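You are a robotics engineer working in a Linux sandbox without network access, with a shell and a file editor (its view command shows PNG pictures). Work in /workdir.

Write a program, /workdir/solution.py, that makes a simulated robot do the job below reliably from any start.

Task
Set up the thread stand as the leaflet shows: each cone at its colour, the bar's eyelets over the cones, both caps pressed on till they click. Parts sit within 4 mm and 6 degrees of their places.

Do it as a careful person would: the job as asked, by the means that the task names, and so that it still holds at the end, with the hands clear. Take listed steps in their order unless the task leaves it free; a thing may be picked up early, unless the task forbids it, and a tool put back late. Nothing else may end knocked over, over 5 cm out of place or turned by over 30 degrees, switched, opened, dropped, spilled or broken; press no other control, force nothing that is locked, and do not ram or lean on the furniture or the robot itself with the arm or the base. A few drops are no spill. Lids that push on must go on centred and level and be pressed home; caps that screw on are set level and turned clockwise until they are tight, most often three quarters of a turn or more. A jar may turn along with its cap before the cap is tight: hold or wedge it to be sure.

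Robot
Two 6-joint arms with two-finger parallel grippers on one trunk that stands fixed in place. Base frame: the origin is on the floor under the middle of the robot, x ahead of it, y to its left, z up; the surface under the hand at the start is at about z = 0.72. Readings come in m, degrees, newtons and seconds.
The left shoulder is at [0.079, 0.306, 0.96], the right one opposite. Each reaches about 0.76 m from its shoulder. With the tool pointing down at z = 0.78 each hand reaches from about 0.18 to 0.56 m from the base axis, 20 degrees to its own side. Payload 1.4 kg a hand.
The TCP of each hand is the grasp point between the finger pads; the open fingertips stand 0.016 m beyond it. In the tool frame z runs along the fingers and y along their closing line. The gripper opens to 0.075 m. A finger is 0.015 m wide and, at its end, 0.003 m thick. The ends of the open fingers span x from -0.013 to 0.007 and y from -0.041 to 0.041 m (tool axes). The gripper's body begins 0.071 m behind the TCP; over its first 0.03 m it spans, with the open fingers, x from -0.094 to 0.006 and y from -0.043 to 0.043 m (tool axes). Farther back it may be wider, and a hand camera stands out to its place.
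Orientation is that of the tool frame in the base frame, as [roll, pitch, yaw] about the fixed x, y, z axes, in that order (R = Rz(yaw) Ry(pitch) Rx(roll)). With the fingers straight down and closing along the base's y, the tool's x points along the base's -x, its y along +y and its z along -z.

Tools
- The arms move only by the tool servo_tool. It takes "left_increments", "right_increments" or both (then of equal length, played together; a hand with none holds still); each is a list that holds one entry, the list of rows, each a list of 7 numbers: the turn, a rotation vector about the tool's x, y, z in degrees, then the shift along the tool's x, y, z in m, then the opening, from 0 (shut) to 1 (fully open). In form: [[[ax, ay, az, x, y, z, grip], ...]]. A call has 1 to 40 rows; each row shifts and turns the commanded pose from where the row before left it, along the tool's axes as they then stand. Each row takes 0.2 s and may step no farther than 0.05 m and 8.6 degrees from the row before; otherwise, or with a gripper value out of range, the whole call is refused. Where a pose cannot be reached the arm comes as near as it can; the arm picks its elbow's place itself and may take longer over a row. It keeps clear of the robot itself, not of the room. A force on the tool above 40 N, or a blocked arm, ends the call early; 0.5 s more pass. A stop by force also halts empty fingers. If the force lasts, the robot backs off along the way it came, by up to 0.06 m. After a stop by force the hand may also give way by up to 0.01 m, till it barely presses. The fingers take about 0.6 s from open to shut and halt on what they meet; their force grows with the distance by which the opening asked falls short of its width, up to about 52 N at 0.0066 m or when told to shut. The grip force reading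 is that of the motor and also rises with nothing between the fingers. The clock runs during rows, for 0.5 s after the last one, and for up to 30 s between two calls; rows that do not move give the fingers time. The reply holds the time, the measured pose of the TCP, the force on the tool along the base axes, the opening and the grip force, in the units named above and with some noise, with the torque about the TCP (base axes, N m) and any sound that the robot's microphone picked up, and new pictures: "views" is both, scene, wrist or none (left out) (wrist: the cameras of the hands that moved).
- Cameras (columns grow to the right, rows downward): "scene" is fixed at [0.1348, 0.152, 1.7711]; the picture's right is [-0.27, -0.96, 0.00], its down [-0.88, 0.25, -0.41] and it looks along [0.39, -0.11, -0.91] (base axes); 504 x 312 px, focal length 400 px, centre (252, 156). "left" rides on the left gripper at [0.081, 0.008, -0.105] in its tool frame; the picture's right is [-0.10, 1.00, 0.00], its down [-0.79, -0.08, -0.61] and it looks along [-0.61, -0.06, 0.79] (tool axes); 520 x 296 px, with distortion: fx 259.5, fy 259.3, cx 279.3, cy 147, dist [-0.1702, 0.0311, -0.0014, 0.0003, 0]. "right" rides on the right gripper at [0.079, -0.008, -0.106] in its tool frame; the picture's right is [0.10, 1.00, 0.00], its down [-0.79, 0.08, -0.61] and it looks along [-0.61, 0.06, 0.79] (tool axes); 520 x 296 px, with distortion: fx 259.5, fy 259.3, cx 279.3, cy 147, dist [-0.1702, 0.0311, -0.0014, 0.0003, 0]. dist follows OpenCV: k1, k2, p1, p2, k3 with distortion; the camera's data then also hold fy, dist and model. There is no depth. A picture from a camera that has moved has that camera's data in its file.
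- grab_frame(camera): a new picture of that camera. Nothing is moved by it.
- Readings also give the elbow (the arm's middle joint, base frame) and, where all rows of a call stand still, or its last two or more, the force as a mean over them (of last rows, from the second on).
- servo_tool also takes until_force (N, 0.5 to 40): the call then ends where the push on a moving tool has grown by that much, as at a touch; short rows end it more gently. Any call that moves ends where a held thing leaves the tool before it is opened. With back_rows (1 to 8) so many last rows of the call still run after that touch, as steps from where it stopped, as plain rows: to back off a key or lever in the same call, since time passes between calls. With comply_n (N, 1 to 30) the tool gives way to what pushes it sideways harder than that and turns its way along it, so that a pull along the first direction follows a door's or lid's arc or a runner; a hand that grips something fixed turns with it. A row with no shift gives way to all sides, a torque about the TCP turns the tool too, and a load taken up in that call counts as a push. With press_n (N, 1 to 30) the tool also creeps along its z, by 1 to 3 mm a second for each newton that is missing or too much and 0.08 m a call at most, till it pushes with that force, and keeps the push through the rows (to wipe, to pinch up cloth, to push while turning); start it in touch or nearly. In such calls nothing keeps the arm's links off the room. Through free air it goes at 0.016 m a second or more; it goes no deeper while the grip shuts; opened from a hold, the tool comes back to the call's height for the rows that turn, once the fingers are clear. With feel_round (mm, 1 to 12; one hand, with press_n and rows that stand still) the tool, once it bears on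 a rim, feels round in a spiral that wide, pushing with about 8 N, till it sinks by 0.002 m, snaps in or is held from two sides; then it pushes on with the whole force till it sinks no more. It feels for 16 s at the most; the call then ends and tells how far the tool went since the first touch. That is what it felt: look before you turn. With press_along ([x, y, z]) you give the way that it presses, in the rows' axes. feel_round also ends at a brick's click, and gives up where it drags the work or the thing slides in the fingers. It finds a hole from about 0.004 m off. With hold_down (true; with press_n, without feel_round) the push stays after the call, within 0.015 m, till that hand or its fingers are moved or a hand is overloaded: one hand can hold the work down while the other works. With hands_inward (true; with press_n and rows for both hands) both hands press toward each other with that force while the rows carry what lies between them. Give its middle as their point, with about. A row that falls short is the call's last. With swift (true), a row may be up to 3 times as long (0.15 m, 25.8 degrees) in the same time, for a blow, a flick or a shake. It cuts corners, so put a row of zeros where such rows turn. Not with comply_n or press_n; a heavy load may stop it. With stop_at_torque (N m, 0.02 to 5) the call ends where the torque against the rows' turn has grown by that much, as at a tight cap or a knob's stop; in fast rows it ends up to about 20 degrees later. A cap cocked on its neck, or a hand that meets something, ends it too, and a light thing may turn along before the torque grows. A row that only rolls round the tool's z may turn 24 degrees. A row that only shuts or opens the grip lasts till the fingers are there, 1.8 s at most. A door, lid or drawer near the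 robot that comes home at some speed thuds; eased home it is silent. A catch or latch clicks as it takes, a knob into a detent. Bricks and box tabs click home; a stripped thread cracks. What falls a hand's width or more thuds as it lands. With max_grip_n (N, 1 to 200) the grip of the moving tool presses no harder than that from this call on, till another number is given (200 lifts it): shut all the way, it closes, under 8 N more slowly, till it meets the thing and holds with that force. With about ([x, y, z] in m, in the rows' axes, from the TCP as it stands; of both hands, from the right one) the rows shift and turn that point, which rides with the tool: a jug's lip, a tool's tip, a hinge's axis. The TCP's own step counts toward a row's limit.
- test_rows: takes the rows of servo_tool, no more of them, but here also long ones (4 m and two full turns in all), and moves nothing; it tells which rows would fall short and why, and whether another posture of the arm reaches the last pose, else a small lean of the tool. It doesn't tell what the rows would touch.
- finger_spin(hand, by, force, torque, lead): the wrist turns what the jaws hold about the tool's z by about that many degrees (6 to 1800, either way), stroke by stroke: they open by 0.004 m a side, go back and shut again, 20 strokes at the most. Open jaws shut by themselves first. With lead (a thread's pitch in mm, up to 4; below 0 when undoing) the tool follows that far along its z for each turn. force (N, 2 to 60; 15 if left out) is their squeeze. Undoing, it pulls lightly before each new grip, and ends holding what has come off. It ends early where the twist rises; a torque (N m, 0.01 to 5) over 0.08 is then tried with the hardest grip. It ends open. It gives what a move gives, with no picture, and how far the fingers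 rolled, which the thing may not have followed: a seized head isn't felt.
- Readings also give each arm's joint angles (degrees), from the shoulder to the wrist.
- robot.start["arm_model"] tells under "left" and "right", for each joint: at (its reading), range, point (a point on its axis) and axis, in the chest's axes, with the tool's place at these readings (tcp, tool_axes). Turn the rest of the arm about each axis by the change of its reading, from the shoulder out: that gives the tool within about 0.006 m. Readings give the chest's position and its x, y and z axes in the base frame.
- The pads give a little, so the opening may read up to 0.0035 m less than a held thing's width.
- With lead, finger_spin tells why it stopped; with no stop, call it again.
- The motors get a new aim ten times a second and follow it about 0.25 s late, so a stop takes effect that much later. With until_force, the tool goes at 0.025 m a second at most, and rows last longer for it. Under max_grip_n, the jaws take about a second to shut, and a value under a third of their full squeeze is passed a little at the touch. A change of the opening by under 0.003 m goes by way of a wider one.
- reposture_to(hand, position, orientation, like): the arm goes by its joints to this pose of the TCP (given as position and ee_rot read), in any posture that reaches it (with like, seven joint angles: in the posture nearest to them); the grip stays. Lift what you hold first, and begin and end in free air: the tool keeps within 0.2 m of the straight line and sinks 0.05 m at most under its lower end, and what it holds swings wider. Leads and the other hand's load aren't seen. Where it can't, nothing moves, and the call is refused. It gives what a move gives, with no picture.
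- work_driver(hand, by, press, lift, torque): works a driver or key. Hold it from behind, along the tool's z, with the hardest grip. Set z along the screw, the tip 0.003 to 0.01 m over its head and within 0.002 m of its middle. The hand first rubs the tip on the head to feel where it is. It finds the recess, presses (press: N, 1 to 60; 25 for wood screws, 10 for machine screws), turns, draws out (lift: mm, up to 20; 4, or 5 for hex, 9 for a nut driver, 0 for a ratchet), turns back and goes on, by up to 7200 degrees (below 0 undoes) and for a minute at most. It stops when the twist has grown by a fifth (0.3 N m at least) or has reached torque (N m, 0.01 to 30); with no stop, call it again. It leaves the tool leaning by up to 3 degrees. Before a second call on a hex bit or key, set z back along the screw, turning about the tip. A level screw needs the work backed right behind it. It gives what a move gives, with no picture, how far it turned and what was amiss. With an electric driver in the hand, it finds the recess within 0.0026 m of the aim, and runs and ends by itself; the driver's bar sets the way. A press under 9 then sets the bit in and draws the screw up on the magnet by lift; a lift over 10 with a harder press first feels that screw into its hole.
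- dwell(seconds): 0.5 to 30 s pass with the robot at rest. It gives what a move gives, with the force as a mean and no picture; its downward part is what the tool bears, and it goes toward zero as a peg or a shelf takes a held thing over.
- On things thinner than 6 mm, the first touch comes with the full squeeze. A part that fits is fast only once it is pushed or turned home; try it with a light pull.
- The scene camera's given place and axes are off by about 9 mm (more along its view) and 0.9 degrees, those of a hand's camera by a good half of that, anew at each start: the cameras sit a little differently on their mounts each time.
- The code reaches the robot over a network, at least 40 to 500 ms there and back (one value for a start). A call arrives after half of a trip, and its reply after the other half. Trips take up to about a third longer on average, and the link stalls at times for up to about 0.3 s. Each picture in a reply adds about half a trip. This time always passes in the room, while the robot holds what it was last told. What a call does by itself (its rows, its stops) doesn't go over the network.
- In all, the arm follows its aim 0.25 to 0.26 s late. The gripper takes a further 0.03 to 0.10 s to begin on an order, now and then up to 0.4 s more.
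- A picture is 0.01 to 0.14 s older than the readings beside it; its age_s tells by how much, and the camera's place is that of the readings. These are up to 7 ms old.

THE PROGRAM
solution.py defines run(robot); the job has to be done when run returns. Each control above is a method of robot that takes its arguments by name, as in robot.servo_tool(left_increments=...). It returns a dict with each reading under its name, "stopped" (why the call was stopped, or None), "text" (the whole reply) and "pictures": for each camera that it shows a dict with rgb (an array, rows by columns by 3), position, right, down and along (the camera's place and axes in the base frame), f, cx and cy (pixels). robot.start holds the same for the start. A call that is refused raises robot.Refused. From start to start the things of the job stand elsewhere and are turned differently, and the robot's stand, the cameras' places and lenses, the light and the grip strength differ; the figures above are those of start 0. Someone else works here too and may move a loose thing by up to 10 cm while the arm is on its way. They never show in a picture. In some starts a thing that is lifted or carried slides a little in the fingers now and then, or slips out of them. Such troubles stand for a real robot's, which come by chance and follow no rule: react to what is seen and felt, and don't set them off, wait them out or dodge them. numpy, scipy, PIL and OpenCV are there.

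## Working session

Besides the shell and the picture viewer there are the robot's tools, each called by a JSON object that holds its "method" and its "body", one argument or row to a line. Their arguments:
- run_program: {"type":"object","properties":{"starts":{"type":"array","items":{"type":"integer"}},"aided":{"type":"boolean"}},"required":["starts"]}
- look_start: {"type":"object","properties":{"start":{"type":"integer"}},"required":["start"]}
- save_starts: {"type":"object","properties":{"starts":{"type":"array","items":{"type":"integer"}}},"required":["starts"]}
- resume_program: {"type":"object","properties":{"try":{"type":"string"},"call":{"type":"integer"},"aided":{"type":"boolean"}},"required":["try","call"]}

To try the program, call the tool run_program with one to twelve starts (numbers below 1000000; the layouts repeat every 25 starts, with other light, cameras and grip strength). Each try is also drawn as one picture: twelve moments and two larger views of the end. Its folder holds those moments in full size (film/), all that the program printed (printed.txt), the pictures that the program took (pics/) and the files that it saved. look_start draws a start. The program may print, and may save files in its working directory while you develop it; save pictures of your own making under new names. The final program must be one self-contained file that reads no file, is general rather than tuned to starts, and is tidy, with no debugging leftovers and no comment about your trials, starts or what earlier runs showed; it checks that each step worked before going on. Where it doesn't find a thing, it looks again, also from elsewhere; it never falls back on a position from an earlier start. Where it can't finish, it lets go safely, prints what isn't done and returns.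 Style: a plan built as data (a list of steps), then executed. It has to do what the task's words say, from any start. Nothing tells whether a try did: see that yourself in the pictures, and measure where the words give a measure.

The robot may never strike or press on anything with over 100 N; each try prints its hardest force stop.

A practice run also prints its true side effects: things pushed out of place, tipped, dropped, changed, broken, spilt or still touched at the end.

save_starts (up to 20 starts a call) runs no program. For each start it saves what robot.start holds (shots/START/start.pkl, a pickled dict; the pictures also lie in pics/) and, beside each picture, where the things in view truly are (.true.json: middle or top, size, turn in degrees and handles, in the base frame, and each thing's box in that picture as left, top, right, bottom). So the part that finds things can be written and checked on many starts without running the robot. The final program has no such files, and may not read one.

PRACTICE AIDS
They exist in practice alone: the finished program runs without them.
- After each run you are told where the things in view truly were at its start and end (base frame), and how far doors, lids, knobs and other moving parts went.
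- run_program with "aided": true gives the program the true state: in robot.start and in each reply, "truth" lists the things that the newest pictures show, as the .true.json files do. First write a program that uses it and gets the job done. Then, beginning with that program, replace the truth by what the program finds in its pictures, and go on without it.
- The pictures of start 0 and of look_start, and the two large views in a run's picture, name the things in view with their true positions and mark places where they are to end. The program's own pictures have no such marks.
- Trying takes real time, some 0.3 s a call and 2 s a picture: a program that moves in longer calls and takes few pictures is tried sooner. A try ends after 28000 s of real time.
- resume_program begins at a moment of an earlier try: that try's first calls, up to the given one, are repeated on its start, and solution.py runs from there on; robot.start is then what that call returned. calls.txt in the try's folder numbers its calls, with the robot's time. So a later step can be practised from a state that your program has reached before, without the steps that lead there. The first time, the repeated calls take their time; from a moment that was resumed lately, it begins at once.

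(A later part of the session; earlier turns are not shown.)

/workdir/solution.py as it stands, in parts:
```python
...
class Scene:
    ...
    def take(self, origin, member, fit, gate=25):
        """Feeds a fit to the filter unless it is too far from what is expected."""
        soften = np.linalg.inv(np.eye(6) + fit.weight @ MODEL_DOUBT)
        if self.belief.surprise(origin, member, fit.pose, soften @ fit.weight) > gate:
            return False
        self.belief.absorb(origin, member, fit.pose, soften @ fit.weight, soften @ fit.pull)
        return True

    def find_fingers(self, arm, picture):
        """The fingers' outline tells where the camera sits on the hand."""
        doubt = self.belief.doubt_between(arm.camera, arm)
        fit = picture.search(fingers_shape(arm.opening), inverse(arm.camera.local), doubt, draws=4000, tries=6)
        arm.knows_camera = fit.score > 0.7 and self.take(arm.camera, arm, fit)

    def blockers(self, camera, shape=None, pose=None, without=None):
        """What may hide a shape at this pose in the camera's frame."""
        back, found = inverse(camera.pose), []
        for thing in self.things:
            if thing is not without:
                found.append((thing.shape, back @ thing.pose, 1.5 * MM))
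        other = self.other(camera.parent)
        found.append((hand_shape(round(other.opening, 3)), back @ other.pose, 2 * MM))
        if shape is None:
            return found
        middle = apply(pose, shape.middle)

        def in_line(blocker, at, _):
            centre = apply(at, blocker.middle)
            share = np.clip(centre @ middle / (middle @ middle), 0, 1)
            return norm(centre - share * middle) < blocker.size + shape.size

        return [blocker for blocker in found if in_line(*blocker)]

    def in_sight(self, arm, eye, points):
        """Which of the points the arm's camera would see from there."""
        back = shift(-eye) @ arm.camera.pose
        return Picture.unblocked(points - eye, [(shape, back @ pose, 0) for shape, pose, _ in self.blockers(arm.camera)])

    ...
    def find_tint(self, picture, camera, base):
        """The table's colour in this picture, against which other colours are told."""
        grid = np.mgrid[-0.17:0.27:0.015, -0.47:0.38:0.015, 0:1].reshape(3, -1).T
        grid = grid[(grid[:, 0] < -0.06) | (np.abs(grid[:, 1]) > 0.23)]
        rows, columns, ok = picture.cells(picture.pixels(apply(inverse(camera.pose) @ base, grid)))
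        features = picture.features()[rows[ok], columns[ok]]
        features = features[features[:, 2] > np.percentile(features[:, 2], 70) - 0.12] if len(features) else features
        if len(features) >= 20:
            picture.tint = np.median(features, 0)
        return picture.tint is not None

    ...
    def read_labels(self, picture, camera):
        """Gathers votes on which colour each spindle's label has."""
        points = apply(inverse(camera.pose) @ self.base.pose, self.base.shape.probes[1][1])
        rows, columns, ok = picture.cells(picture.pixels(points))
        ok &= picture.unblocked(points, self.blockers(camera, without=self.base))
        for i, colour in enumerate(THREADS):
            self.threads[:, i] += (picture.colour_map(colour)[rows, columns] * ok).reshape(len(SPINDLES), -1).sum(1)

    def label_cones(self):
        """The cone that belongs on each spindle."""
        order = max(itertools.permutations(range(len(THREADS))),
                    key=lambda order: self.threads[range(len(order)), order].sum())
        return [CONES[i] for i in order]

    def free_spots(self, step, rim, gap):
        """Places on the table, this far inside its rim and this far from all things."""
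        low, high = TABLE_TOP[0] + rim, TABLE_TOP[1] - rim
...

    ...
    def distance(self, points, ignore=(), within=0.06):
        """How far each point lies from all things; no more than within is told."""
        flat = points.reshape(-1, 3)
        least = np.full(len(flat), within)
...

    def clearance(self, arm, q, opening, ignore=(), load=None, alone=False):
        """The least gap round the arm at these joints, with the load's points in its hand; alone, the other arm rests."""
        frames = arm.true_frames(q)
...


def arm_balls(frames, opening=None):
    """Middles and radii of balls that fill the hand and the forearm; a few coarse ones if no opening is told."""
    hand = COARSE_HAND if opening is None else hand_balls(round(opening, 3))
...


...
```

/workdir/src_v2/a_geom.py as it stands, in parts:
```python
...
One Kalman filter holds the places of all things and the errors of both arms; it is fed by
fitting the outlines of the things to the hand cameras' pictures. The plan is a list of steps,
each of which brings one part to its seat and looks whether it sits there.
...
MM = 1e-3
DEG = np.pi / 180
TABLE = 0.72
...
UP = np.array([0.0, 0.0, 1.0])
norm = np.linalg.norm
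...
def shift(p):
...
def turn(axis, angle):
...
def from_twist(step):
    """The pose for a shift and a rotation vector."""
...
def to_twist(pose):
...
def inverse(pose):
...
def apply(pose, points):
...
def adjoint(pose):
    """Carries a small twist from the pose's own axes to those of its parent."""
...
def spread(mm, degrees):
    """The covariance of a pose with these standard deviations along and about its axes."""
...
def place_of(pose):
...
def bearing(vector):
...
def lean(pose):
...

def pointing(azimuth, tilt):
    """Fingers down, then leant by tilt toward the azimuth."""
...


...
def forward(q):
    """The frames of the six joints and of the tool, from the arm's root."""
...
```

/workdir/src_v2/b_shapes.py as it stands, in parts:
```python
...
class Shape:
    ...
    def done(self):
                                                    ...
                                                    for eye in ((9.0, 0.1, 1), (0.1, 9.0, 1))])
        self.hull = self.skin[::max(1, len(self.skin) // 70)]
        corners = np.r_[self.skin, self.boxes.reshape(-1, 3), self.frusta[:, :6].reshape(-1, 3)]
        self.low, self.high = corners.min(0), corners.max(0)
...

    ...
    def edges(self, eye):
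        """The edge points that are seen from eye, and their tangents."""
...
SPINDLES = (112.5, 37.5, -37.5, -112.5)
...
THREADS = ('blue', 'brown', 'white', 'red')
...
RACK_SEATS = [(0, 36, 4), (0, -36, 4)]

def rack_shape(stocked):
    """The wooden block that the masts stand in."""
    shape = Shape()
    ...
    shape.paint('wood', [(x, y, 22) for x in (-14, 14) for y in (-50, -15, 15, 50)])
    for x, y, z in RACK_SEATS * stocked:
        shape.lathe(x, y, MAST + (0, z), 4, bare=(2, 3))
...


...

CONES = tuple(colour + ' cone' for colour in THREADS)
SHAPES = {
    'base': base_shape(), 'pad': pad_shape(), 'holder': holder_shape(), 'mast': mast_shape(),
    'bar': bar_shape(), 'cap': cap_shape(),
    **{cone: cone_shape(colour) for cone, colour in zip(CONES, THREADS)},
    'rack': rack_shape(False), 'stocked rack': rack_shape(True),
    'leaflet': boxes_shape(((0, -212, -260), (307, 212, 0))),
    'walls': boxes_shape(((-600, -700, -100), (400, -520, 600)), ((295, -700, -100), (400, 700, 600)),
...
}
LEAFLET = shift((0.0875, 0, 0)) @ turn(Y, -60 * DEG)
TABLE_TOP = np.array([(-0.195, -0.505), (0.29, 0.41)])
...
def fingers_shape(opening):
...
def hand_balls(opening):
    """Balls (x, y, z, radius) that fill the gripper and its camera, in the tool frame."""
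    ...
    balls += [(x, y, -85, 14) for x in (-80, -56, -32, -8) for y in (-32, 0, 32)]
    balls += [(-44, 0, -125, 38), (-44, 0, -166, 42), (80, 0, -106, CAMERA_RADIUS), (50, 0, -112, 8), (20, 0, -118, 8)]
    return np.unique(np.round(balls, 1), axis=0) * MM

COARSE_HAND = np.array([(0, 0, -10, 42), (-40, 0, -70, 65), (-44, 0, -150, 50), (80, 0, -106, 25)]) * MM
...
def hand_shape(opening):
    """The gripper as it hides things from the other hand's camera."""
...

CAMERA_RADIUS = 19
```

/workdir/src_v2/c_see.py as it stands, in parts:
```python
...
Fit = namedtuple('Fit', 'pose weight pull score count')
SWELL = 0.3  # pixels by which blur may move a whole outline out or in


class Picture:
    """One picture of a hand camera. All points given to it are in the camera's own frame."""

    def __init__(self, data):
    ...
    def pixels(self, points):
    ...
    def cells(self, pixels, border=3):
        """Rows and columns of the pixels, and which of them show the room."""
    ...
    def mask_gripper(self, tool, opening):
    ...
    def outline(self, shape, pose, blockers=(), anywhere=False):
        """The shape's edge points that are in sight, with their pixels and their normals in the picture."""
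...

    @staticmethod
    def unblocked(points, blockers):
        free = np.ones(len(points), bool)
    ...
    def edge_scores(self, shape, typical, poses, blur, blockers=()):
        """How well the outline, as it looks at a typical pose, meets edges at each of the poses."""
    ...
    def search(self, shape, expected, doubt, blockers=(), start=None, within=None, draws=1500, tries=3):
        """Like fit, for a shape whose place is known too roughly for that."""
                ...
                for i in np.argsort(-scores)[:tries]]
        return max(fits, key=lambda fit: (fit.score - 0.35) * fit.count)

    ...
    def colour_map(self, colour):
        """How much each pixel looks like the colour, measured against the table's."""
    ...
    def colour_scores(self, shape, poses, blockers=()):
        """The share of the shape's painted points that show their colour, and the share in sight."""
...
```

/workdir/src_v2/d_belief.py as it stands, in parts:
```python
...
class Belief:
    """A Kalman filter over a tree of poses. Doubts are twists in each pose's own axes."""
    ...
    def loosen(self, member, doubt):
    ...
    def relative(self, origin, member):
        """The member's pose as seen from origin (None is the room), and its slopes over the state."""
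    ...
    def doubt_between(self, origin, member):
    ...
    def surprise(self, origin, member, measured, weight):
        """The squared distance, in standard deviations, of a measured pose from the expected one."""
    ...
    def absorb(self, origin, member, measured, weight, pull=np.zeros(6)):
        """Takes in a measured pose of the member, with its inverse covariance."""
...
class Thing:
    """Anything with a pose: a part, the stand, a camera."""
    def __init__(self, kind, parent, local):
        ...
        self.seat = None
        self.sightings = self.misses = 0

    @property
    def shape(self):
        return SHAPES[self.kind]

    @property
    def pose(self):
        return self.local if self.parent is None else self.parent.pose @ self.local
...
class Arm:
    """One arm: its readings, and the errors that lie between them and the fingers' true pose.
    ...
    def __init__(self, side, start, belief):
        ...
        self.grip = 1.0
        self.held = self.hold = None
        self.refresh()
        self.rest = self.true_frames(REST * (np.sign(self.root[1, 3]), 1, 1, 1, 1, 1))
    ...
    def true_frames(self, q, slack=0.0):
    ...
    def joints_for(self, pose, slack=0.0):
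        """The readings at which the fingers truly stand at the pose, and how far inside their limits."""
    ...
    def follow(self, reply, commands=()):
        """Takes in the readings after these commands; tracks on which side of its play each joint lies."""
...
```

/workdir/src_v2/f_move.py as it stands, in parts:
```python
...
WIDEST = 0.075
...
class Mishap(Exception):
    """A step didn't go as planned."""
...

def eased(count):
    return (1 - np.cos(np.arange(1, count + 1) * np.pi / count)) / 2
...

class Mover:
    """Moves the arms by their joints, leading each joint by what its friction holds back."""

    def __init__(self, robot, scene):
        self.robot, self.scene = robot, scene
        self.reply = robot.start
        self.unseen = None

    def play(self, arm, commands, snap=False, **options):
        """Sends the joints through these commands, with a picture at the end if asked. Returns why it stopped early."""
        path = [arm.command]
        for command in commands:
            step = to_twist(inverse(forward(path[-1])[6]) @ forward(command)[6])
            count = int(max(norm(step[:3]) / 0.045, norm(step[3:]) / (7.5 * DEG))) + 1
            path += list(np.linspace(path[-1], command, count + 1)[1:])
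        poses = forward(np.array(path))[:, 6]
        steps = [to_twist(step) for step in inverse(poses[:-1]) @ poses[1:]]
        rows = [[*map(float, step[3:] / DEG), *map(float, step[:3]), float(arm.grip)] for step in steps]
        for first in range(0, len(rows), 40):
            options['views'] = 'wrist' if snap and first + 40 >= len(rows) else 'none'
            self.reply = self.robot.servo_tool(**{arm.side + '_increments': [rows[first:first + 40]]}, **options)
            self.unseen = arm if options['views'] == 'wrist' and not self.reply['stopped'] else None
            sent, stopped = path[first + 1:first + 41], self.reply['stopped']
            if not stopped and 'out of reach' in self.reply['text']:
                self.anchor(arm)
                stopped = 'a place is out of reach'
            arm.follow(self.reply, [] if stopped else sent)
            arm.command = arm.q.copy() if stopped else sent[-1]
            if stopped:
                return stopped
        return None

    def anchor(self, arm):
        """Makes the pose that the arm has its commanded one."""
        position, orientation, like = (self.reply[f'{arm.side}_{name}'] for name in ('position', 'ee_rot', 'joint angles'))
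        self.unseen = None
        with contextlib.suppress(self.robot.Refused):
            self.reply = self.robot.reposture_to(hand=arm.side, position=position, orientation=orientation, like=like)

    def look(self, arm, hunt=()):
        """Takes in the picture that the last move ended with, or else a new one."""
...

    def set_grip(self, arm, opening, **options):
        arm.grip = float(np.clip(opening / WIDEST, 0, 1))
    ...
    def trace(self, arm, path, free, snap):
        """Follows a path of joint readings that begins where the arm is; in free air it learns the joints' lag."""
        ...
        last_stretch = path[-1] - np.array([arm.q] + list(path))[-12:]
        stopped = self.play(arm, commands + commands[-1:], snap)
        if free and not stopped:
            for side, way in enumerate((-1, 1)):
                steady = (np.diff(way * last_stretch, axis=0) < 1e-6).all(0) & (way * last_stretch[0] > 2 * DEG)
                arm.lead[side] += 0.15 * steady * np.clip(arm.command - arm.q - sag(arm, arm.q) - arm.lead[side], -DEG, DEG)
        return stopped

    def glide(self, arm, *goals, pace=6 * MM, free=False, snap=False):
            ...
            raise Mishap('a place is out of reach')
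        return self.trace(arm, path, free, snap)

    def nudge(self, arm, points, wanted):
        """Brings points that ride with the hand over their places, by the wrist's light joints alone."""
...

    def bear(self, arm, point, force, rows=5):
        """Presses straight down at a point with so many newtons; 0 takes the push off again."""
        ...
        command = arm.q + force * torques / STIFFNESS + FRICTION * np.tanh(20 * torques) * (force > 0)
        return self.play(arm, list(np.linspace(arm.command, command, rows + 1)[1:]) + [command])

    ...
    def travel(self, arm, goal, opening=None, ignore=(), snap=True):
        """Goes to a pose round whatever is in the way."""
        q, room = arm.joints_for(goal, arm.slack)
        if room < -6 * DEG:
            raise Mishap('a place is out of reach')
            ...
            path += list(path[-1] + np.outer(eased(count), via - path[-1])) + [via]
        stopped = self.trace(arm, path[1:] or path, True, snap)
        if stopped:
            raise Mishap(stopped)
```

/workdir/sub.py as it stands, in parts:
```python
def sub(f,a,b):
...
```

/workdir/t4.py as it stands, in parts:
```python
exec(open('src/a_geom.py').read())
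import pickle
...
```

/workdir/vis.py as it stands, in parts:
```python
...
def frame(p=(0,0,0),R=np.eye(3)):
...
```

```bash
cd /workdir; python - <<'EOF'
from sub import sub
# ---- shapes: stances, rack variants
sub('b_shapes.py',"        self.hull = self.skin[::max(1, len(self.skin) // 70)]\n","        self.hull = np.r_[np.zeros((1, 3)), self.skin[::max(1, len(self.skin) // 70)]]\n")
sub('b_shapes.py','''def rack_shape(stocked):
    """The wooden block that the masts stand in."""''','''def rack_shape(masts):
    """The wooden block that the masts stand in."""''')
sub('b_shapes.py',"    for x, y, z in RACK_SEATS * stocked:","    for x, y, z in RACK_SEATS[:masts]:")
sub('b_shapes.py',"    'rack': rack_shape(False), 'stocked rack': rack_shape(True),\n","    **{rack: rack_shape(masts) for masts, rack in enumerate(RACKS)},\n")
sub('b_shapes.py','''CONES = tuple(colour + ' cone' for colour in THREADS)
''','''def resting(shape, pitch):
    """The shape's pose on a level surface, pitched by so many degrees, with its middle over the origin."""
    pose = turn(Y, pitch * DEG) @ shift(-shape.middle[2] * UP)
    return shift(-apply(pose, shape.skin)[:, 2].min() * UP) @ pose


CONES = tuple(colour + ' cone' for colour in THREADS)
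RACKS = ('rack', 'rack with one mast', 'rack with two masts')
OBLONG = ('bar', *RACKS)
''')
sub('b_shapes.py','''LEAFLET = shift''','''PITCHES = {'holder': (0, 91.7, 180), 'mast': (0, 90), 'cap': (0, 90, 180), **dict.fromkeys(CONES, (0, 96))}
STANCES = {kind: [resting(shape, pitch) for pitch in PITCHES.get(kind, (0,))]
           for kind, shape in SHAPES.items() if len(shape.skin)}
LEAFLET = shift''')
sub('b_shapes.py',"(80, 0, -106, CAMERA_RADIUS)","(80, 0, -106, 19)")
sub('b_shapes.py',"\n\nCAMERA_RADIUS = 19\n","")
sub('a_geom.py','''def pointing(azimuth, tilt):''','''def lies(pose):
    return np.abs(pose[..., 2, 2]) < 0.7


def raised(pose, height):
    return shift(np.multiply.outer(height, UP)) @ pose


def circle(middle, radius):
    angles = np.arange(8) * np.pi / 4
    return middle + radius * np.c_[np.cos(angles), np.sin(angles), 0 * angles]


def pointing(azimuth, tilt):''')
sub('b_shapes.py',"return shift(-apply(pose, shape.skin)[:, 2].min() * UP) @ pose","return raised(pose, -apply(pose, shape.skin)[:, 2].min())")
sub('c_see.py','''SWELL = 0.3  # pixels by which blur may move a whole outline out or in
''','''SWELL = 0.3  # pixels by which blur may move a whole outline out or in


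def merit(fit):
    return (fit.score - 0.35) * fit.count
''')
sub('c_see.py',"return max(fits, key=lambda fit: (fit.score - 0.35) * fit.count)","return max(fits, key=merit)")
sub('d_belief.py','''        self.held = self.hold = None
''','''        self.adrift = True
        self.held = self.hold = None
''')
sub('d_belief.py','''    @staticmethod
    def own_slopes():''','''    @property
    def middle(self):
        return apply(self.pose, self.shape.middle)

    @staticmethod
    def own_slopes():''')
EOF
cat > src/e_scene.py <<'EOF'


# ---------------------------------------------------------------- the scene, kept up by looking

WANTED = {'pad': 4, 'holder': 4, **dict.fromkeys(CONES, 1), 'rack': 1, 'mast': 2, 'bar': 1, 'cap': 2}
FIXTURES = ('leaflet', 'walls')
MODEL_DOUBT = spread(0.2, 0.08)


def on_table(shape, pose, mm, askew=0.0):
    """The doubt about a thing that rests within so many mm of a pose, and so many degrees off the level."""
    carry = adjoint(inverse(pose) @ shift(apply(pose, shape.middle)))
    return carry @ spread(np.array([mm, mm, 0.15 + askew / 2]),
                          np.array([0.1 + askew, 0.1 + askew, mm * MM / DEG / max(shape.size, 0.03)])) @ carry.T


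class Scene:
    def __init__(self, start):
        self.belief = Belief()
        self.arms = [Arm(side, start, self.belief) for side in ('right', 'left')]
        self.base = None
        self.things = []
        self.threads = np.zeros((len(SPINDLES), len(THREADS)))
        self.astray = set()  # kinds of which one may lie anywhere and anyhow
        self.leads = {}  # for a kind that has gone missing, where it was last
        self.nooks = {}  # for a kind, the parents and poses into which one may have dropped
        for arm in self.arms:
            self.find_fingers(arm, Picture(start['pictures'][arm.side]))

    def add(self, kind, parent, local, doubt):
        self.things.append(self.belief.add(Thing(kind, parent, local), doubt))
        return self.things[-1]

    def remove(self, thing):
        for child in [other for other in self.things if other.parent is thing]:
            self.remove(child)
        self.things.remove(thing)
        self.belief.remove(thing)

    def lose(self, thing):
        """Takes out a thing that isn't where it was believed to be."""
        if thing in self.things:
            if thing.sightings > 1:
                self.astray.add(thing.kind)
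            self.leads[thing.kind] = thing.middle
            self.remove(thing)

    def loose(self, kind=None):
        return [thing for thing in self.things if thing.kind in ((kind,) if kind else WANTED)
                and thing.seat is None and not isinstance(thing.parent, Arm)]

    def count(self, kind):
        doubted = [thing for thing in self.loose(kind) if thing.misses]
        return sum(thing.kind == kind for thing in self.things) - len(doubted)

    def lacking(self):
        return [kind for kind, count in WANTED.items() if self.count(kind) < count]

    def other(self, arm):
        return self.arms[arm is self.arms[0]]

    # -------- known things

    def take(self, origin, member, fit, gate=25):
        """Feeds a fit to the filter unless it is too far from what is expected."""
        soften = np.linalg.inv(np.eye(6) + fit.weight @ MODEL_DOUBT)
        if self.belief.surprise(origin, member, fit.pose, soften @ fit.weight) > gate:
            return False
        self.belief.absorb(origin, member, fit.pose, soften @ fit.weight, soften @ fit.pull)
        return True

    def find_fingers(self, arm, picture):
        """The fingers' outline tells where the camera sits on the hand."""
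        doubt = self.belief.doubt_between(arm.camera, arm)
        fit = picture.search(fingers_shape(arm.opening), inverse(arm.camera.local), doubt, draws=4000, tries=6)
        arm.knows_camera = fit.score > 0.7 and self.take(arm.camera, arm, fit)

    def blockers(self, camera, shape=None, pose=None, without=None):
        """What may hide a shape at this pose in the camera's frame."""
        back, other = inverse(camera.pose), self.other(camera.parent)
        found = [(thing.shape, back @ thing.pose, 1.5 * MM) for thing in self.things if thing is not without]
        found.append((hand_shape(round(other.opening, 3)), back @ other.pose, 2 * MM))
        if shape is None:
            return found
        middle = apply(pose, shape.middle)

        def in_line(blocker, at, _):
            centre = apply(at, blocker.middle)
            share = np.clip(centre @ middle / (middle @ middle), 0, 1)
            return norm(centre - share * middle) < blocker.size + shape.size

        return [blocker for blocker in found if in_line(*blocker)]

    def in_sight(self, arm, eye, points):
        """Which of the points the arm's camera would see from there."""
        back = shift(-eye) @ arm.camera.pose
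        return Picture.unblocked(points - eye, [(shape, back @ pose, 0) for shape, pose, _ in self.blockers(arm.camera)])

    def track(self, picture, camera, thing, shifts):
        """Fits one known thing, which may have shifted by any of these doubts.

        True if it is there, False if it isn't, None if the picture can't tell.
        """
        shape, pose = thing.shape, inverse(camera.pose) @ thing.pose
        middle = apply(pose, shape.middle)
        if middle[2] + shape.size < 0.02 or norm(middle) > 0.62:
            return None
        blockers = self.blockers(camera, shape, pose, thing)
        points, _, normals = picture.outline(shape, pose, blockers)
        if len(points) < 14:
            return None
        slopes, share = picture.slopes(pose, points, normals), len(points) / len(shape.edges(place_of(inverse(pose)))[0])

        def match(doubt):
            blur = np.sqrt(((slopes @ doubt) * slopes).sum(1).mean())
            if blur < 1.6:
                return picture.fit(shape, pose, doubt, blockers, slack=2.5 * blur), blur
            draws = int(min(40000, 300 + 40 * blur ** 2))
            return picture.search(shape, pose, doubt, blockers, draws=draws, tries=3 if blur < 8 else 10), blur

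        doubt, shifted = self.belief.doubt_between(camera, thing), None
        fit, blur = match(doubt)
        if blur > 2.5 and share < 0.3:
            return None
        for more in shifts:
            if fit.score < 0.85:
                rival, rival_blur = match(doubt + more)
                self.note(thing, rival, rival_blur, -1)
                if rival.score > max(fit.score + 0.08, 0.66) and merit(rival) > merit(fit) + 2:
                    fit, blur, shifted = rival, rival_blur, more
        self.note(thing, fit, blur, share)
        if fit.score > (0.55 if blur < 2.5 else 0.62) and fit.count >= 12:
            if shifted is None and self.take(camera, thing, fit):
                return True
            if shifts:
                self.belief.loosen(thing, shifts[0] if shifted is None else shifted)
                if self.take(camera, thing, fit):
                    return True
        return False if share > 0.55 or (shifts and len(points) > 30) else None

    def note(self, *args):
        pass

    def see(self, arm, data, hunt=(), focus=None, shifts=()):
        """Takes in one picture, and looks for things that lack or are of the kinds to hunt. Returns track's verdicts."""
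        picture, camera = Picture(data), arm.camera
        if not arm.knows_camera:
            self.find_fingers(arm, picture)
        picture.mask_gripper(inverse(camera.local), arm.opening)
        if self.base is None and not self.find_base(picture, camera):
            return {}
        known = [thing for thing in self.things if thing.kind not in FIXTURES]
        known.sort(key=lambda thing: (thing is not self.base, bool(thing.misses), thing is focus, thing.parent is None))
        verdicts = {thing: self.track(picture, camera, thing, shifts if thing is focus else ()) for thing in known}
        for thing, verdict in verdicts.items():
            if verdict:
                thing.sightings, thing.misses = thing.sightings + 1, 0
                self.belief.loosen(thing, spread(np.array([0.05, 0.05, 0.0]), 0) * (thing is not self.base))
            elif verdict is False and any(verdicts.values()):
                thing.misses += 1
                if thing in self.loose() and thing.misses > min(1, thing.sightings - 1):
                    self.lose(thing)
        if self.find_tint(picture, camera, self.base.pose):
            if verdicts[self.base]:
                self.read_labels(picture, camera)
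            for kind in WANTED:
                if kind in self.lacking() or (kind in hunt and kind not in (*OBLONG, 'mast')):
                    verdicts.update(dict.fromkeys(self.find(picture, camera, kind), True))
        return verdicts

    # -------- new things

    def find_tint(self, picture, camera, base):
        """The table's colour in this picture, against which other colours are told."""
        grid = np.mgrid[-0.17:0.27:0.015, -0.47:0.38:0.015, 0:1].reshape(3, -1).T
        grid = grid[(grid[:, 0] < -0.06) | (np.abs(grid[:, 1]) > 0.23)]
        rows, columns, ok = picture.cells(picture.pixels(apply(inverse(camera.pose) @ base, grid)))
        features = picture.features()[rows[ok], columns[ok]]
        features = features[features[:, 2] > np.percentile(features[:, 2], 70) - 0.12] if len(features) else features
        if len(features) >= 20:
            picture.tint = np.median(features, 0)
        return picture.tint is not None

    def find_base(self, picture, camera):
        guess = shift((0.5, 0.02, TABLE))
        if not self.find_tint(picture, camera, guess):
            return False
        base = self.add('base', None, guess, spread(np.array([55, 55, 0.05]), np.array([0.02, 0.02, 3])))
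        expected, doubt = inverse(camera.pose) @ guess, self.belief.doubt_between(camera, base)
        steps = np.random.default_rng(1).multivariate_normal(np.zeros(6), doubt, 60000, method='eigh')
        poses = expected @ from_twist(steps)
        colour, share = picture.colour_scores(base.shape, poses)
        poses = poses[np.argsort(-colour * (share > 0.4))[:1500]]
        order = np.argsort(-picture.edge_scores(base.shape, poses[0], poses, 9))
        fit = max((picture.search(base.shape, expected, doubt, start=pose, within=doubt / 80, tries=2)
                   for pose in poses[order[:8]]), key=merit)
        if fit.score < 0.66 or fit.count < 150 or not self.take(camera, base, fit):
            self.remove(base)
            return False
        self.base = base
        self.add('leaflet', base, LEAFLET, spread(0, 0))
        self.add('walls', base, np.eye(4), spread(0, 0))
        return True

    def read_labels(self, picture, camera):
        """Gathers votes on which colour each spindle's label has."""
        points = apply(inverse(camera.pose) @ self.base.pose, self.base.shape.probes[1][1])
        rows, columns, ok = picture.cells(picture.pixels(points))
        ok &= picture.unblocked(points, self.blockers(camera, without=self.base))
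        for i, colour in enumerate(THREADS):
            self.threads[:, i] += (picture.colour_map(colour)[rows, columns] * ok).reshape(len(SPINDLES), -1).sum(1)

    def label_cones(self):
        """The cone that belongs on each spindle."""
        order = max(itertools.permutations(range(len(THREADS))),
                    key=lambda order: self.threads[range(len(order)), order].sum())
        return [CONES[i] for i in order]

    def free_spots(self, step, rim, gap, ignore=()):
        """Places on the table, this far inside its rim and this far from all things."""
        low, high = TABLE_TOP[0] + rim, TABLE_TOP[1] - rim
        spots = apply(self.base.pose, np.mgrid[low[0]:high[0]:step, low[1]:high[1]:step, 0:1].reshape(3, -1).T)
        return spots[self.distance(spots + 5 * MM * UP, ignore, within=2 * gap) > gap]

    def plate_spots(self, step):
        """Places on the stand's plate where nothing stands."""
        low, high = self.base.shape.boxes[0]
        spots = apply(self.base.pose, np.mgrid[low[0]:high[0]:step, low[1]:high[1]:step, high[2]:1].reshape(3, -1).T)
        return spots[self.distance(spots + 9 * MM * UP) > 6 * MM]

    def guesses(self, picture, camera, kind, stance, spots):
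        """Poses in this stance at which the picture shows the kind's colour, their edge scores, and groups of like ones."""
        shape, back = SHAPES[kind], inverse(camera.pose)
        if kind in OBLONG or lies(stance):
            colour, points = shape.probes[0]
            rows, columns, ok = picture.cells(picture.pixels(apply(back, spots + apply(stance, points.mean(0))[2] * UP)))
            spots = spots[picture.colour_map(colour)[rows, columns] * ok > 0.5]
            yaws = np.arange(0, 360, 4 if shape.size > 0.06 else 12) * DEG
            poses, sectors = shift(spots)[:, None] @ turn(Z, yaws) @ stance, np.tile(yaws // (24 * DEG), len(spots))
        else:
            poses, sectors = shift(spots) @ turn(Z, bearing(spots - place_of(camera.pose))) @ stance, np.zeros(len(spots))
        poses = poses.reshape(-1, 4, 4)
        for blockers in ((), self.blockers(camera)):
            colour, share = picture.colour_scores(shape, back @ poses, blockers)
            poses, sectors = (a[(colour > 0.65) & (share > 0.5)] for a in (poses, sectors))
        scores, tiles = np.zeros(len(poses)), np.c_[apply(poses, shape.middle)[:, :2] // 0.08, sectors]
        for tile in np.unique(tiles, axis=0):
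            inside = np.flatnonzero((tiles == tile).all(1))
            scores[inside] = picture.edge_scores(shape, back @ poses[inside[len(inside) // 2]], back @ poses[inside], 5)
        return poses, scores, sectors + 100 * lean(stance)

    def find(self, picture, camera, kind):
        """Looks for things of this kind that aren't known yet."""
        nooks = self.nooks.get(kind, []) + [(rack, shift(np.array(seat) * MM)) for rack in self.loose('rack')
                                            for seat in RACK_SEATS if kind == 'mast']
        found = [self.confirm(picture, camera, kind, parent, [local], [spread(np.array([1, 1, 2]), np.array([1, 1, 0.3]))])
                 for parent, local in nooks if parent in self.things]
        astray = kind in self.astray and kind != 'rack'
        if astray or kind != 'mast':
            found += self.comb(picture, camera, kind, astray)
        return [thing for thing in found if thing]

    def comb(self, picture, camera, kind, astray):
        """Looks over the table; for a thing that is astray also over the plate, and in all its stances."""
        most, single, found = WANTED[kind] + 3, kind in OBLONG, []
        if kind == 'rack':
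            kind = RACKS[max(0, WANTED['mast'] - self.count('mast'))]
        shape, spots = SHAPES[kind], self.free_spots(5 * MM, 0, 6 * MM)
        spots = np.r_[spots, self.plate_spots(5 * MM)] if astray else spots
        spots = spots[norm(spots - place_of(camera.pose), axis=1) < 0.58]
        poses, scores, groups = map(np.concatenate, zip(*[self.guesses(picture, camera, kind, stance, spots)
                                                          for stance in STANCES[kind][:None if astray else 1]]))
        middles = apply(poses, shape.middle)
        for _ in range(most):
            if not len(scores) or scores.max() < 0.12 or (single and found):
                break
            away = norm(middles - middles[scores.argmax()], axis=1)
            near = np.flatnonzero((away < 0.012 + 0.3 * shape.size) & (scores > 0.5 * scores.max()))
            near = near[np.argsort(-scores[near])]
            rivals = poses[near[np.sort(np.unique(groups[near], return_index=True)[1])][:12 if astray else 3]]
            for askew in (0, 8) if astray else (0,):
                thing = self.confirm(picture, camera, kind, None, rivals, [on_table(shape, pose, 6, askew) for pose in rivals])
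                if thing:
                    found.append(thing)
                    break
            scores[away < (0.03 if thing else 0.012)] = -1
        return found

    def confirm(self, picture, camera, kind, parent, rivals, doubts):
        """Adds a thing near the best of the rival poses if its outline and its colour are both there."""
        shape, best = SHAPES[kind], None
        view, slopes = self.belief.relative(parent, camera)
        for local, doubt in zip(rivals, doubts):
            expected = inverse(view) @ local
            blockers, carried = self.blockers(camera, shape, expected), adjoint(inverse(expected)) @ slopes
            fit = picture.search(shape, expected, doubt + carried @ self.belief.doubt @ carried.T, blockers, draws=400)
            colour = picture.colour_scores(shape, fit.pose, blockers)[0]
            whole = len(shape.edges(place_of(inverse(fit.pose)))[0])
            apart = self.distance(apply(camera.pose @ fit.pose, shape.probes[0][1]), [parent]).min() > 0
            self.note(Thing(kind, None, local), fit, -colour, fit.count / whole)
            if fit.score > 0.68 and fit.count > (0.55 if parent is None else 0.3) * whole and colour > 0.65 and apart:
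                if best is None or fit.score > best[0].score:
                    best = fit, local, doubt
        if best is None:
            return None
        thing = self.add(kind, parent, *best[1:])
        if not self.take(camera, thing, best[0]):
            self.remove(thing)
            return None
        thing.sightings = 1
        if kind in RACKS:
            thing.kind = 'rack'
            for seat in RACK_SEATS[:RACKS.index(kind)]:
                self.add('mast', thing, shift(np.array(seat) * MM), spread(0.7, np.array([1, 1, 0]))).sightings = 1
        return thing

    # -------- room to move

    def distance(self, points, ignore=(), within=0.06):
        """How far each point lies from all things; no more than within is told."""
        flat = points.reshape(-1, 3)
        least = np.full(len(flat), within)
        for thing in self.things:
            if thing not in ignore and not isinstance(thing.parent, Arm):
                local = apply(inverse(thing.pose), flat)
                near = ((local > thing.shape.low - within) & (local < thing.shape.high + within)).all(1)
                if near.any():
                    least[near] = np.minimum(least[near], thing.shape.distance(local[near]))
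        return least.reshape(points.shape[:-1])

    def clearance(self, arm, q, opening, ignore=(), load=None, alone=False):
        """The least gap round the arm at these joints, with the load's points in its hand; alone, the other arm rests."""
        frames = arm.true_frames(q)
        balls, radii = arm_balls(frames, opening)
        gaps = np.minimum(self.distance(balls, ignore) - radii, over_table(balls, radii))
        own, other = arm_balls(frames)[0], arm_balls(self.other(arm).rest if alone else self.other(arm).frames)
        apart = norm(own[:, :, None] - other[0], axis=3) - other[1][:, None] - other[1]
        least = np.minimum(gaps.min(1), apart.min((1, 2)) - 0.035)
        if load is not None:
            points = apply(frames[:, 6], load)
            least = np.minimum(least, np.minimum(self.distance(points, ignore), points[..., 2] - TABLE).min(1))
        return least


def over_table(balls, radii):
    """The balls' gaps to the table; the fingers, whose balls are points, may graze it."""
    height = balls[..., 2] - radii - TABLE
    return np.where(radii > 0, height + 2 * MM, np.where(height > 0, height + 12 * MM, 12 * MM + 12 * height))


def arm_balls(frames, opening=None):
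    """Middles and radii of balls that fill the hand and the forearm; a few coarse ones if no opening is told."""
    hand = COARSE_HAND if opening is None else hand_balls(round(opening, 3))
    elbow, wrist = frames[..., 2:3, :3, 3], frames[..., 3:4, :3, 3]
    forearm = wrist + (elbow - wrist) * np.linspace(0, 1, 5)[:, None]
    return np.concatenate([apply(frames[..., 6, :, :], hand[:, :3]), forearm], -2), np.r_[hand[:, 3], [0.04] * 5]
EOF
```

```text
(no output)
```

```bash
cd /workdir; python - <<'EOF'
from sub import sub
import re
sub('e_scene.py','''            elif verdict is False and any(verdicts.values()):
                thing.misses += 1
                if thing in self.loose() and thing.misses > min(1, thing.sightings - 1):
                    self.lose(thing)
        if self.find_tint(picture, camera, self.base.pose):
''','''            elif verdict is False and seen and thing not in [other.parent for other in seen]:
                thing.misses += 1
        for thing in self.loose():
            if thing.misses > min(1, thing.sightings - 1):
                self.lose(thing)
        camera.sightings += len(seen)
        if camera.sightings and self.find_tint(picture, camera, self.base.pose):
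''')
sub('e_scene.py','''        for thing, verdict in verdicts.items():
            if verdict:''','''        seen = [thing for thing in known if verdicts[thing]]
        for thing, verdict in verdicts.items():
            if verdict:''')
sub('e_scene.py','''            apart = self.distance(apply(camera.pose @ fit.pose, shape.probes[0][1]), [parent]).min() > 0
''','''            apart = (self.distance(apply(camera.pose @ fit.pose, shape.probes[0][1]), [parent]) > 0).mean()
''')
sub('e_scene.py','''            if fit.score > 0.68 and fit.count > (0.55 if parent is None else 0.3) * whole and colour > 0.65 and apart:
                if best is None or fit.score > best[0].score:
                    best = fit, local, doubt
''','''            plain = fit.count > 0.55 * whole and apart == 1 if parent is None else fit.count > 0.3 * whole and apart > 0.6
            if plain and colour > 0.65 and fit.score > (best[0].score if best else 0.68):
                best = fit, local, doubt
''')
s=open('src/f_move.py').read()
a=s.index('    def nudge('); b=s.index('    def bear(')
s=s[:a]+s[b:]
a=s.index('def raised('); b=s.index('def eased(')
s=s[:a]+s[b:]
a=s.index('class Mover:'); b=s.index('    def set_grip(')
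s=s[:a]+'''class Mover:
    """Moves the arms by their joints, leading each joint by what its friction holds back."""

    def __init__(self, robot, scene):
        self.robot, self.scene = robot, scene
        self.reply = robot.start
        self.unseen = None
        self.clicked = False

    def call(self, control, **arguments):
        self.unseen = None
        try:
            self.reply = control(**arguments)
        except self.robot.Refused as refusal:
            raise Mishap(str(refusal)) from refusal
        self.clicked |= any(sound in str(self.reply.get('heard')) for sound in ('snap', 'click'))
        return self.reply['stopped'] or ('a place is out of reach' if 'out of reach' in self.reply['text'] else None)

    def play(self, arm, commands, snap=False, **options):
        """Sends the joints through these commands, with a picture at the end if asked."""
        path = [arm.command]
        for command in commands:
            step = to_twist(inverse(forward(path[-1])[6]) @ forward(command)[6])
            count = int(max(norm(step[:3]) / 0.045, norm(step[3:]) / (7.5 * DEG))) + 1
            path += list(np.linspace(path[-1], command, count + 1)[1:])
        poses = forward(np.array(path))[:, 6]
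        steps = [to_twist(step) for step in inverse(poses[:-1]) @ poses[1:]]
        rows = [[*map(float, step[3:] / DEG), *map(float, step[:3]), float(arm.grip)] for step in steps]
        for first in range(0, len(rows), 40):
            options[arm.side + '_increments'] = [rows[first:first + 40]]
            options['views'] = 'wrist' if snap and first + 40 >= len(rows) else 'none'
            sent, stopped = path[first + 1:first + 41], self.call(self.robot.servo_tool, **options)
            arm.follow(self.reply, [] if stopped else sent)
            if stopped:
                arm.command, arm.adrift = arm.q.copy(), True
                raise Mishap(stopped)
            arm.command = sent[-1]
        self.unseen = arm if snap else None

    def anchor(self, arm):
        """Makes the pose that the arm has its commanded one, which isn't told at the start or after a stop."""
        if arm.adrift:
            self.play(arm, [arm.command])
            position, orientation, like = (self.reply[f'{arm.side}_{name}'] for name in ('position', 'ee_rot', 'joint angles'))
            with contextlib.suppress(Mishap):
                self.call(self.robot.reposture_to, hand=arm.side, position=position, orientation=orientation, like=like)
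                arm.command, arm.adrift = arm.q.copy(), False
                arm.follow(self.reply)

    def look(self, arm, **interests):
        """Takes in the picture that the last move ended with, or else a new one."""
        if self.unseen is not arm:
            self.play(arm, [arm.command], snap=True)
        self.unseen = None
        return self.scene.see(arm, self.reply['pictures'][arm.side], **interests)

'''+s[b:]
open('src/f_move.py','w').write(s)
sub('f_move.py','''        stopped = self.play(arm, commands + commands[-1:], snap)
        if free and not stopped:
''','''        self.play(arm, commands + commands[-1:], snap)
        if free and not arm.adrift:
''')
sub('f_move.py','''-DEG, DEG)
        return stopped
''','''-DEG, DEG)
''')
sub('f_move.py',"        return self.trace(arm, path, free, snap)","        self.trace(arm, path, free, snap)")
sub('f_move.py',"        return self.play(arm, list(np.linspace","        self.play(arm, list(np.linspace")
sub('f_move.py','''        stopped = self.trace(arm, path[1:] or path, True, snap)
        if stopped:
            raise Mishap(stopped)
''','''        self.trace(arm, path[1:] or path, True, snap)
''')
sub('f_move.py','''        q, room = arm.joints_for(goal, arm.slack)
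        if room < -6 * DEG:''','''        self.anchor(arm)
        q, room = arm.joints_for(goal, arm.slack)
        if room < -6 * DEG:''')
EOF
cat > src/g_plan.py <<'EOF'


# ---------------------------------------------------------------- choosing how to hold a part

# In mm: the point of the part that is gripped, where that lies in the tool frame, the width there, and how much
# lower and higher the fingers may stand. A round part has no azimuth. A less sure grip has a cost.
Grip = namedtuple('Grip', 'point tool width leeway azimuth force cost')
# A move takes a thing, whose frame is turned to the pose pick, either to its seat or to a spot on the table.
Move = namedtuple('Move', 'cost thing arm grip hold pick spot')

FINGERTIP = (1, 0, 11)
GRIPS = {
    'pad': [Grip((0, 0, 7.8), FINGERTIP, 51, (3, 0.9), None, 30, 0)],
    'holder': [Grip((0, 0, 17), (0, 0, 9), 27, (3.5, 2.5), None, 30, 0)],
    **{cone: [Grip((0, 0, 60), (-3, 0, 2), 40, (4, 4), None, 35, 0)] for cone in CONES},
    'mast': [Grip((0, 0, 148), (-2, 0, 4), 13.5, (4, 4), None, 200, 0),
             Grip((0, 0, 128), (-2, 0, 4), 13.5, (4, 4), None, 200, 0.05),
             Grip((0, 0, 145), FINGERTIP, 13.5, (3, 1.5), None, 200, 0.4)],
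    'bar': [Grip((0, 0, 8.5), FINGERTIP, 22, (3, 1.5), azimuth, 200, 0) for azimuth in (90, -90)]
    + [Grip((-31, y, 7.6), FINGERTIP, 3, (3, 1), 0, 200, 0.5) for y in (-37.5, 37.5)],
    'cap': [Grip((0, 0, 10), FINGERTIP, 19, (1.5, 1.5), None, 200, 0),
            Grip((0, 0, 7), FINGERTIP, 19, (1.5, 1.5), None, 200, 0.3)],
}
TILTS = np.arange(-175, 181, 5) * DEG
SPINS = np.add.outer((0, 180), (0, 8, -8, 16, -16, 28, -28, 42, -42, 60, -60, 80, -80)).ravel() * DEG
BACK_OFF = 0.05
FAIR_COST, RELAY_COST = 1.0, 0.4


def hold_for(grip, tilt):
    """The tool's pose in the part's frame."""
    return shift(np.array(grip.point) * MM) @ pointing((grip.azimuth or 0) * DEG, tilt) @ shift(-np.array(grip.tool) * MM)


def backed_off(tool, distance=BACK_OFF):
    """The pose from which the fingers come in."""
    way = UP - tool[..., :3, 2]
    return shift(distance * way / (norm(way, axis=-1, keepdims=True) + 1e-9)) @ tool


def gape(grip):
    """How wide the fingers open to take a part."""
    return min(WIDEST, (grip.width + 20) * MM)


@functools.cache
def hold_costs(kind, grip):
    """The cost of the grip at each tilt; endless where the part would meet the hand."""
    balls = hand_balls(round(gape(grip), 3))
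    gaps = [(SHAPES[kind].distance(apply(hold, balls[:, :3])) - balls[:, 3]).min() for hold in hold_for(grip, TILTS)]
    costs = grip.cost + 0.3 * np.minimum(np.abs(TILTS - (50 if kind == 'mast' else 25) * DEG), 2)
    return np.where(np.array(gaps) > MM, costs, np.inf)


def rate_holds(scene, arm, grip, holds, poses, rise, ignore, opening, wanted=True):
    """For each pose of a part and each wanted hold: what it costs to have the hand there, and the part's best turn."""
    poses = poses[:, None]
    if grip.azimuth is None:
        ahead = np.where(lies(poses)[..., None], -UP, (place_of(poses) - place_of(arm.root)) * (1, 1, 0))
        poses = poses @ turn(Z, bearing(np.einsum('...ji,...j->...i', poses[..., :3, :3], ahead)) + SPINS)
    tools, balls = poses[:, :, None] @ holds, hand_balls(round(opening, 3))
    able = (tools[..., 2, 2] < 0.1) & (np.abs(tools[..., 2, 1]) < 0.3) & wanted
    heights = tools[able][:, 2, :3] @ balls[:, :3].T + tools[able][:, 2, 3:]
    able[able] = over_table(heights[..., None] * UP, balls[:, 3]).min(1) > 0
    tools = tools[able]
    q, room = arm.joints_for(np.stack([tools, raised(tools, rise / 2), raised(tools, rise), backed_off(tools)], 1))
    room, gap = room.min(1), np.zeros(len(tools))
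    if (room > 0).any():
        gap[room > 0] = scene.clearance(arm, q[room > 0].reshape(-1, 6), opening, ignore, alone=True).reshape(-1, 4).min(1)
    across = np.maximum(-np.sign(arm.root[1, 3]) * q[:, 0, 0] - 35 * DEG, 0)
    cost = (np.maximum(1 - gap / 0.012, 0) + 0.4 * np.maximum(1 - room / (15 * DEG), 0) + 5 * across ** 2
            + 0.25 * norm(q[:, 0, 4:], axis=1) + 3 * np.abs(tools[:, 2, 1]) + (gap < 1.5 * MM))
    costs = np.full(able.shape, np.inf)
    costs[able] = np.where(gap > 0.2 * MM, cost, np.inf)
    return costs.min(1), poses[np.arange(len(poses))[:, None], costs.argmin(1)]


def rate_seat(scene, arm, grip, holds, seat, entry, ignore=(), wanted=True):
    costs, poses = rate_holds(scene, arm, grip, holds, raised(seat, 4 * MM)[None], entry + 11 * MM, ignore,
                              (grip.width + 10) * MM, wanted)
    return costs[0], raised(poses[0], -4 * MM)


def lift_height(scene, thing):
    """How far a part has to rise to be clear of the table and of what it stands on or in."""
    points = apply(thing.pose, thing.shape.hull)
    for height in (0, 0.03, 0.05):
        lifted = points + height * UP
        if lifted[:, 2].min() > TABLE + 0.02 and scene.distance(lifted, [thing]).min() > 0.012:
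            return height
    return 0.08


def resting_places(scene, kind, ignore):
    """Some roomy places on the table where a part of this kind can be put down, in each of its stances."""
    shape, chosen, dice = SHAPES[kind], [], np.random.default_rng(2)
    spots = shift(scene.free_spots(0.03, 0.035, 0.02 + min(shape.size, 0.026), ignore))
    for stance in STANCES[kind]:
        if lean(stance) > 120 * DEG or (kind == 'mast' and not lies(stance)):
            continue
        yaws = np.arange(0, 360, 30 if kind in OBLONG or lies(stance) else 360) * DEG
        poses = (spots[:, None] @ turn(Z, yaws) @ stance).reshape(-1, 4, 4)
        hulls = apply(poses, shape.hull[::3])
        inside = apply(inverse(scene.base.pose), hulls)[..., :2]
        rim = np.minimum(inside - TABLE_TOP[0], TABLE_TOP[1] - inside).min((1, 2))
        room = np.minimum(scene.distance(hulls, ignore).min(1), rim + (0.03 if kind in OBLONG else 0))
        reach = np.min([norm((place_of(poses) - place_of(arm.root))[:, :2], axis=1) for arm in scene.arms], 0)
        order = np.argsort(-room + 0.2 * np.abs(reach - 0.38) + dice.uniform(0, 0.03, len(room)))
        chosen += list(poses[order[room[order] > 0.018][:16 if len(yaws) == 1 else 48]])
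    return np.reshape(chosen, (-1, 4, 4))


def best_move(scene, things, seat, entry, relayed):
    """The first move of the cheapest way that brings one of the things to the seat; if relayed, also by way of the table."""
    kind, gone = things[0].kind, things if len(things) == 1 else []
    spots = resting_places(scene, kind, gone) if relayed else np.zeros((0, 4, 4))
    ways = [(arm, grip, hold_for(grip, TILTS)) for arm in scene.arms for grip in GRIPS[kind]]
    holding = np.array([hold_costs(kind, grip) for _, grip, _ in ways])
    to_seat = holding + [rate_seat(scene, *way, seat, entry, gone, np.isfinite(costs))[0] for way, costs in zip(ways, holding)]
    at_spots, turned = map(np.array, zip(*[rate_holds(scene, *way, spots, 0.03, gone, gape(way[1]), np.isfinite(costs))
                                           for way, costs in zip(ways, holding)]))
    onward = to_seat
    for _ in range(2):
        from_spots = (at_spots + onward[:, None]).min((0, 2)) + RELAY_COST
        by_spots = holding[:, None] + at_spots + from_spots[:, None]
        onward = np.minimum(to_seat, by_spots.min(1, initial=np.inf))
    best = Move(np.inf, *[None] * 6)
    for thing, (i, (arm, grip, holds)) in itertools.product(things, enumerate(ways)):
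        costs, picks = rate_holds(scene, arm, grip, holds, thing.pose[None], lift_height(scene, thing), [thing], gape(grip),
                                  np.isfinite(onward[i]))
        costs = costs[0] + onward[i] + 0.5 * (thing.sightings < 2) + thing.misses + 0.5 * thing.tries
        k = costs.argmin()
        if costs[k] < best.cost:
            spot = turned[i, by_spots[i, :, k].argmin(), k] if onward[i, k] < to_seat[i, k] else None
            best = Move(costs[k], thing, arm, grip, holds[k], picks[0, k], spot)
    return best


def viewpoint(scene, arm, points, worth):
    """The pose from which the arm's camera sees the points best; worth rates a view's azimuth, dip and distance."""
    target = points.mean(0)
    swerve, dip, distance = (a.ravel() for a in np.meshgrid(
        np.arange(-90, 91, 10) * DEG, np.arange(15, 86, 10) * DEG, (0.18, 0.22, 0.27, 0.33, 0.4, 0.48)))
    azimuth = bearing(target - place_of(arm.root)) + swerve
    eyes = target - distance[:, None] * pointing(azimuth, np.pi / 2 - dip)[:, :3, 2]
    tools = shift(eyes) @ pointing(azimuth, 70 * DEG - dip) @ shift(-place_of(arm.camera.local))
    q, room = arm.joints_for(tools)
    values = worth(azimuth, dip, distance) * (1 - 0.1 * np.abs(swerve)) * (room > 6 * DEG)
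    best, best_value = None, 0
    for i in np.argsort(-values):
        if values[i] <= best_value:
            break
        if scene.clearance(arm, q[i:i + 1], WIDEST)[0] > 0.017:
            value = values[i] * scene.in_sight(arm, eyes[i], points).mean()
            if value > best_value:
                best, best_value = tools[i], value
    return best
EOF
python - <<'EOF'
import sys; sys.path.insert(0,'/workdir')
from sub import sub
sub('d_belief.py',"self.sightings = self.misses = 0","self.sightings = self.misses = self.tries = 0")
EOF
```

```text
(no output)
```

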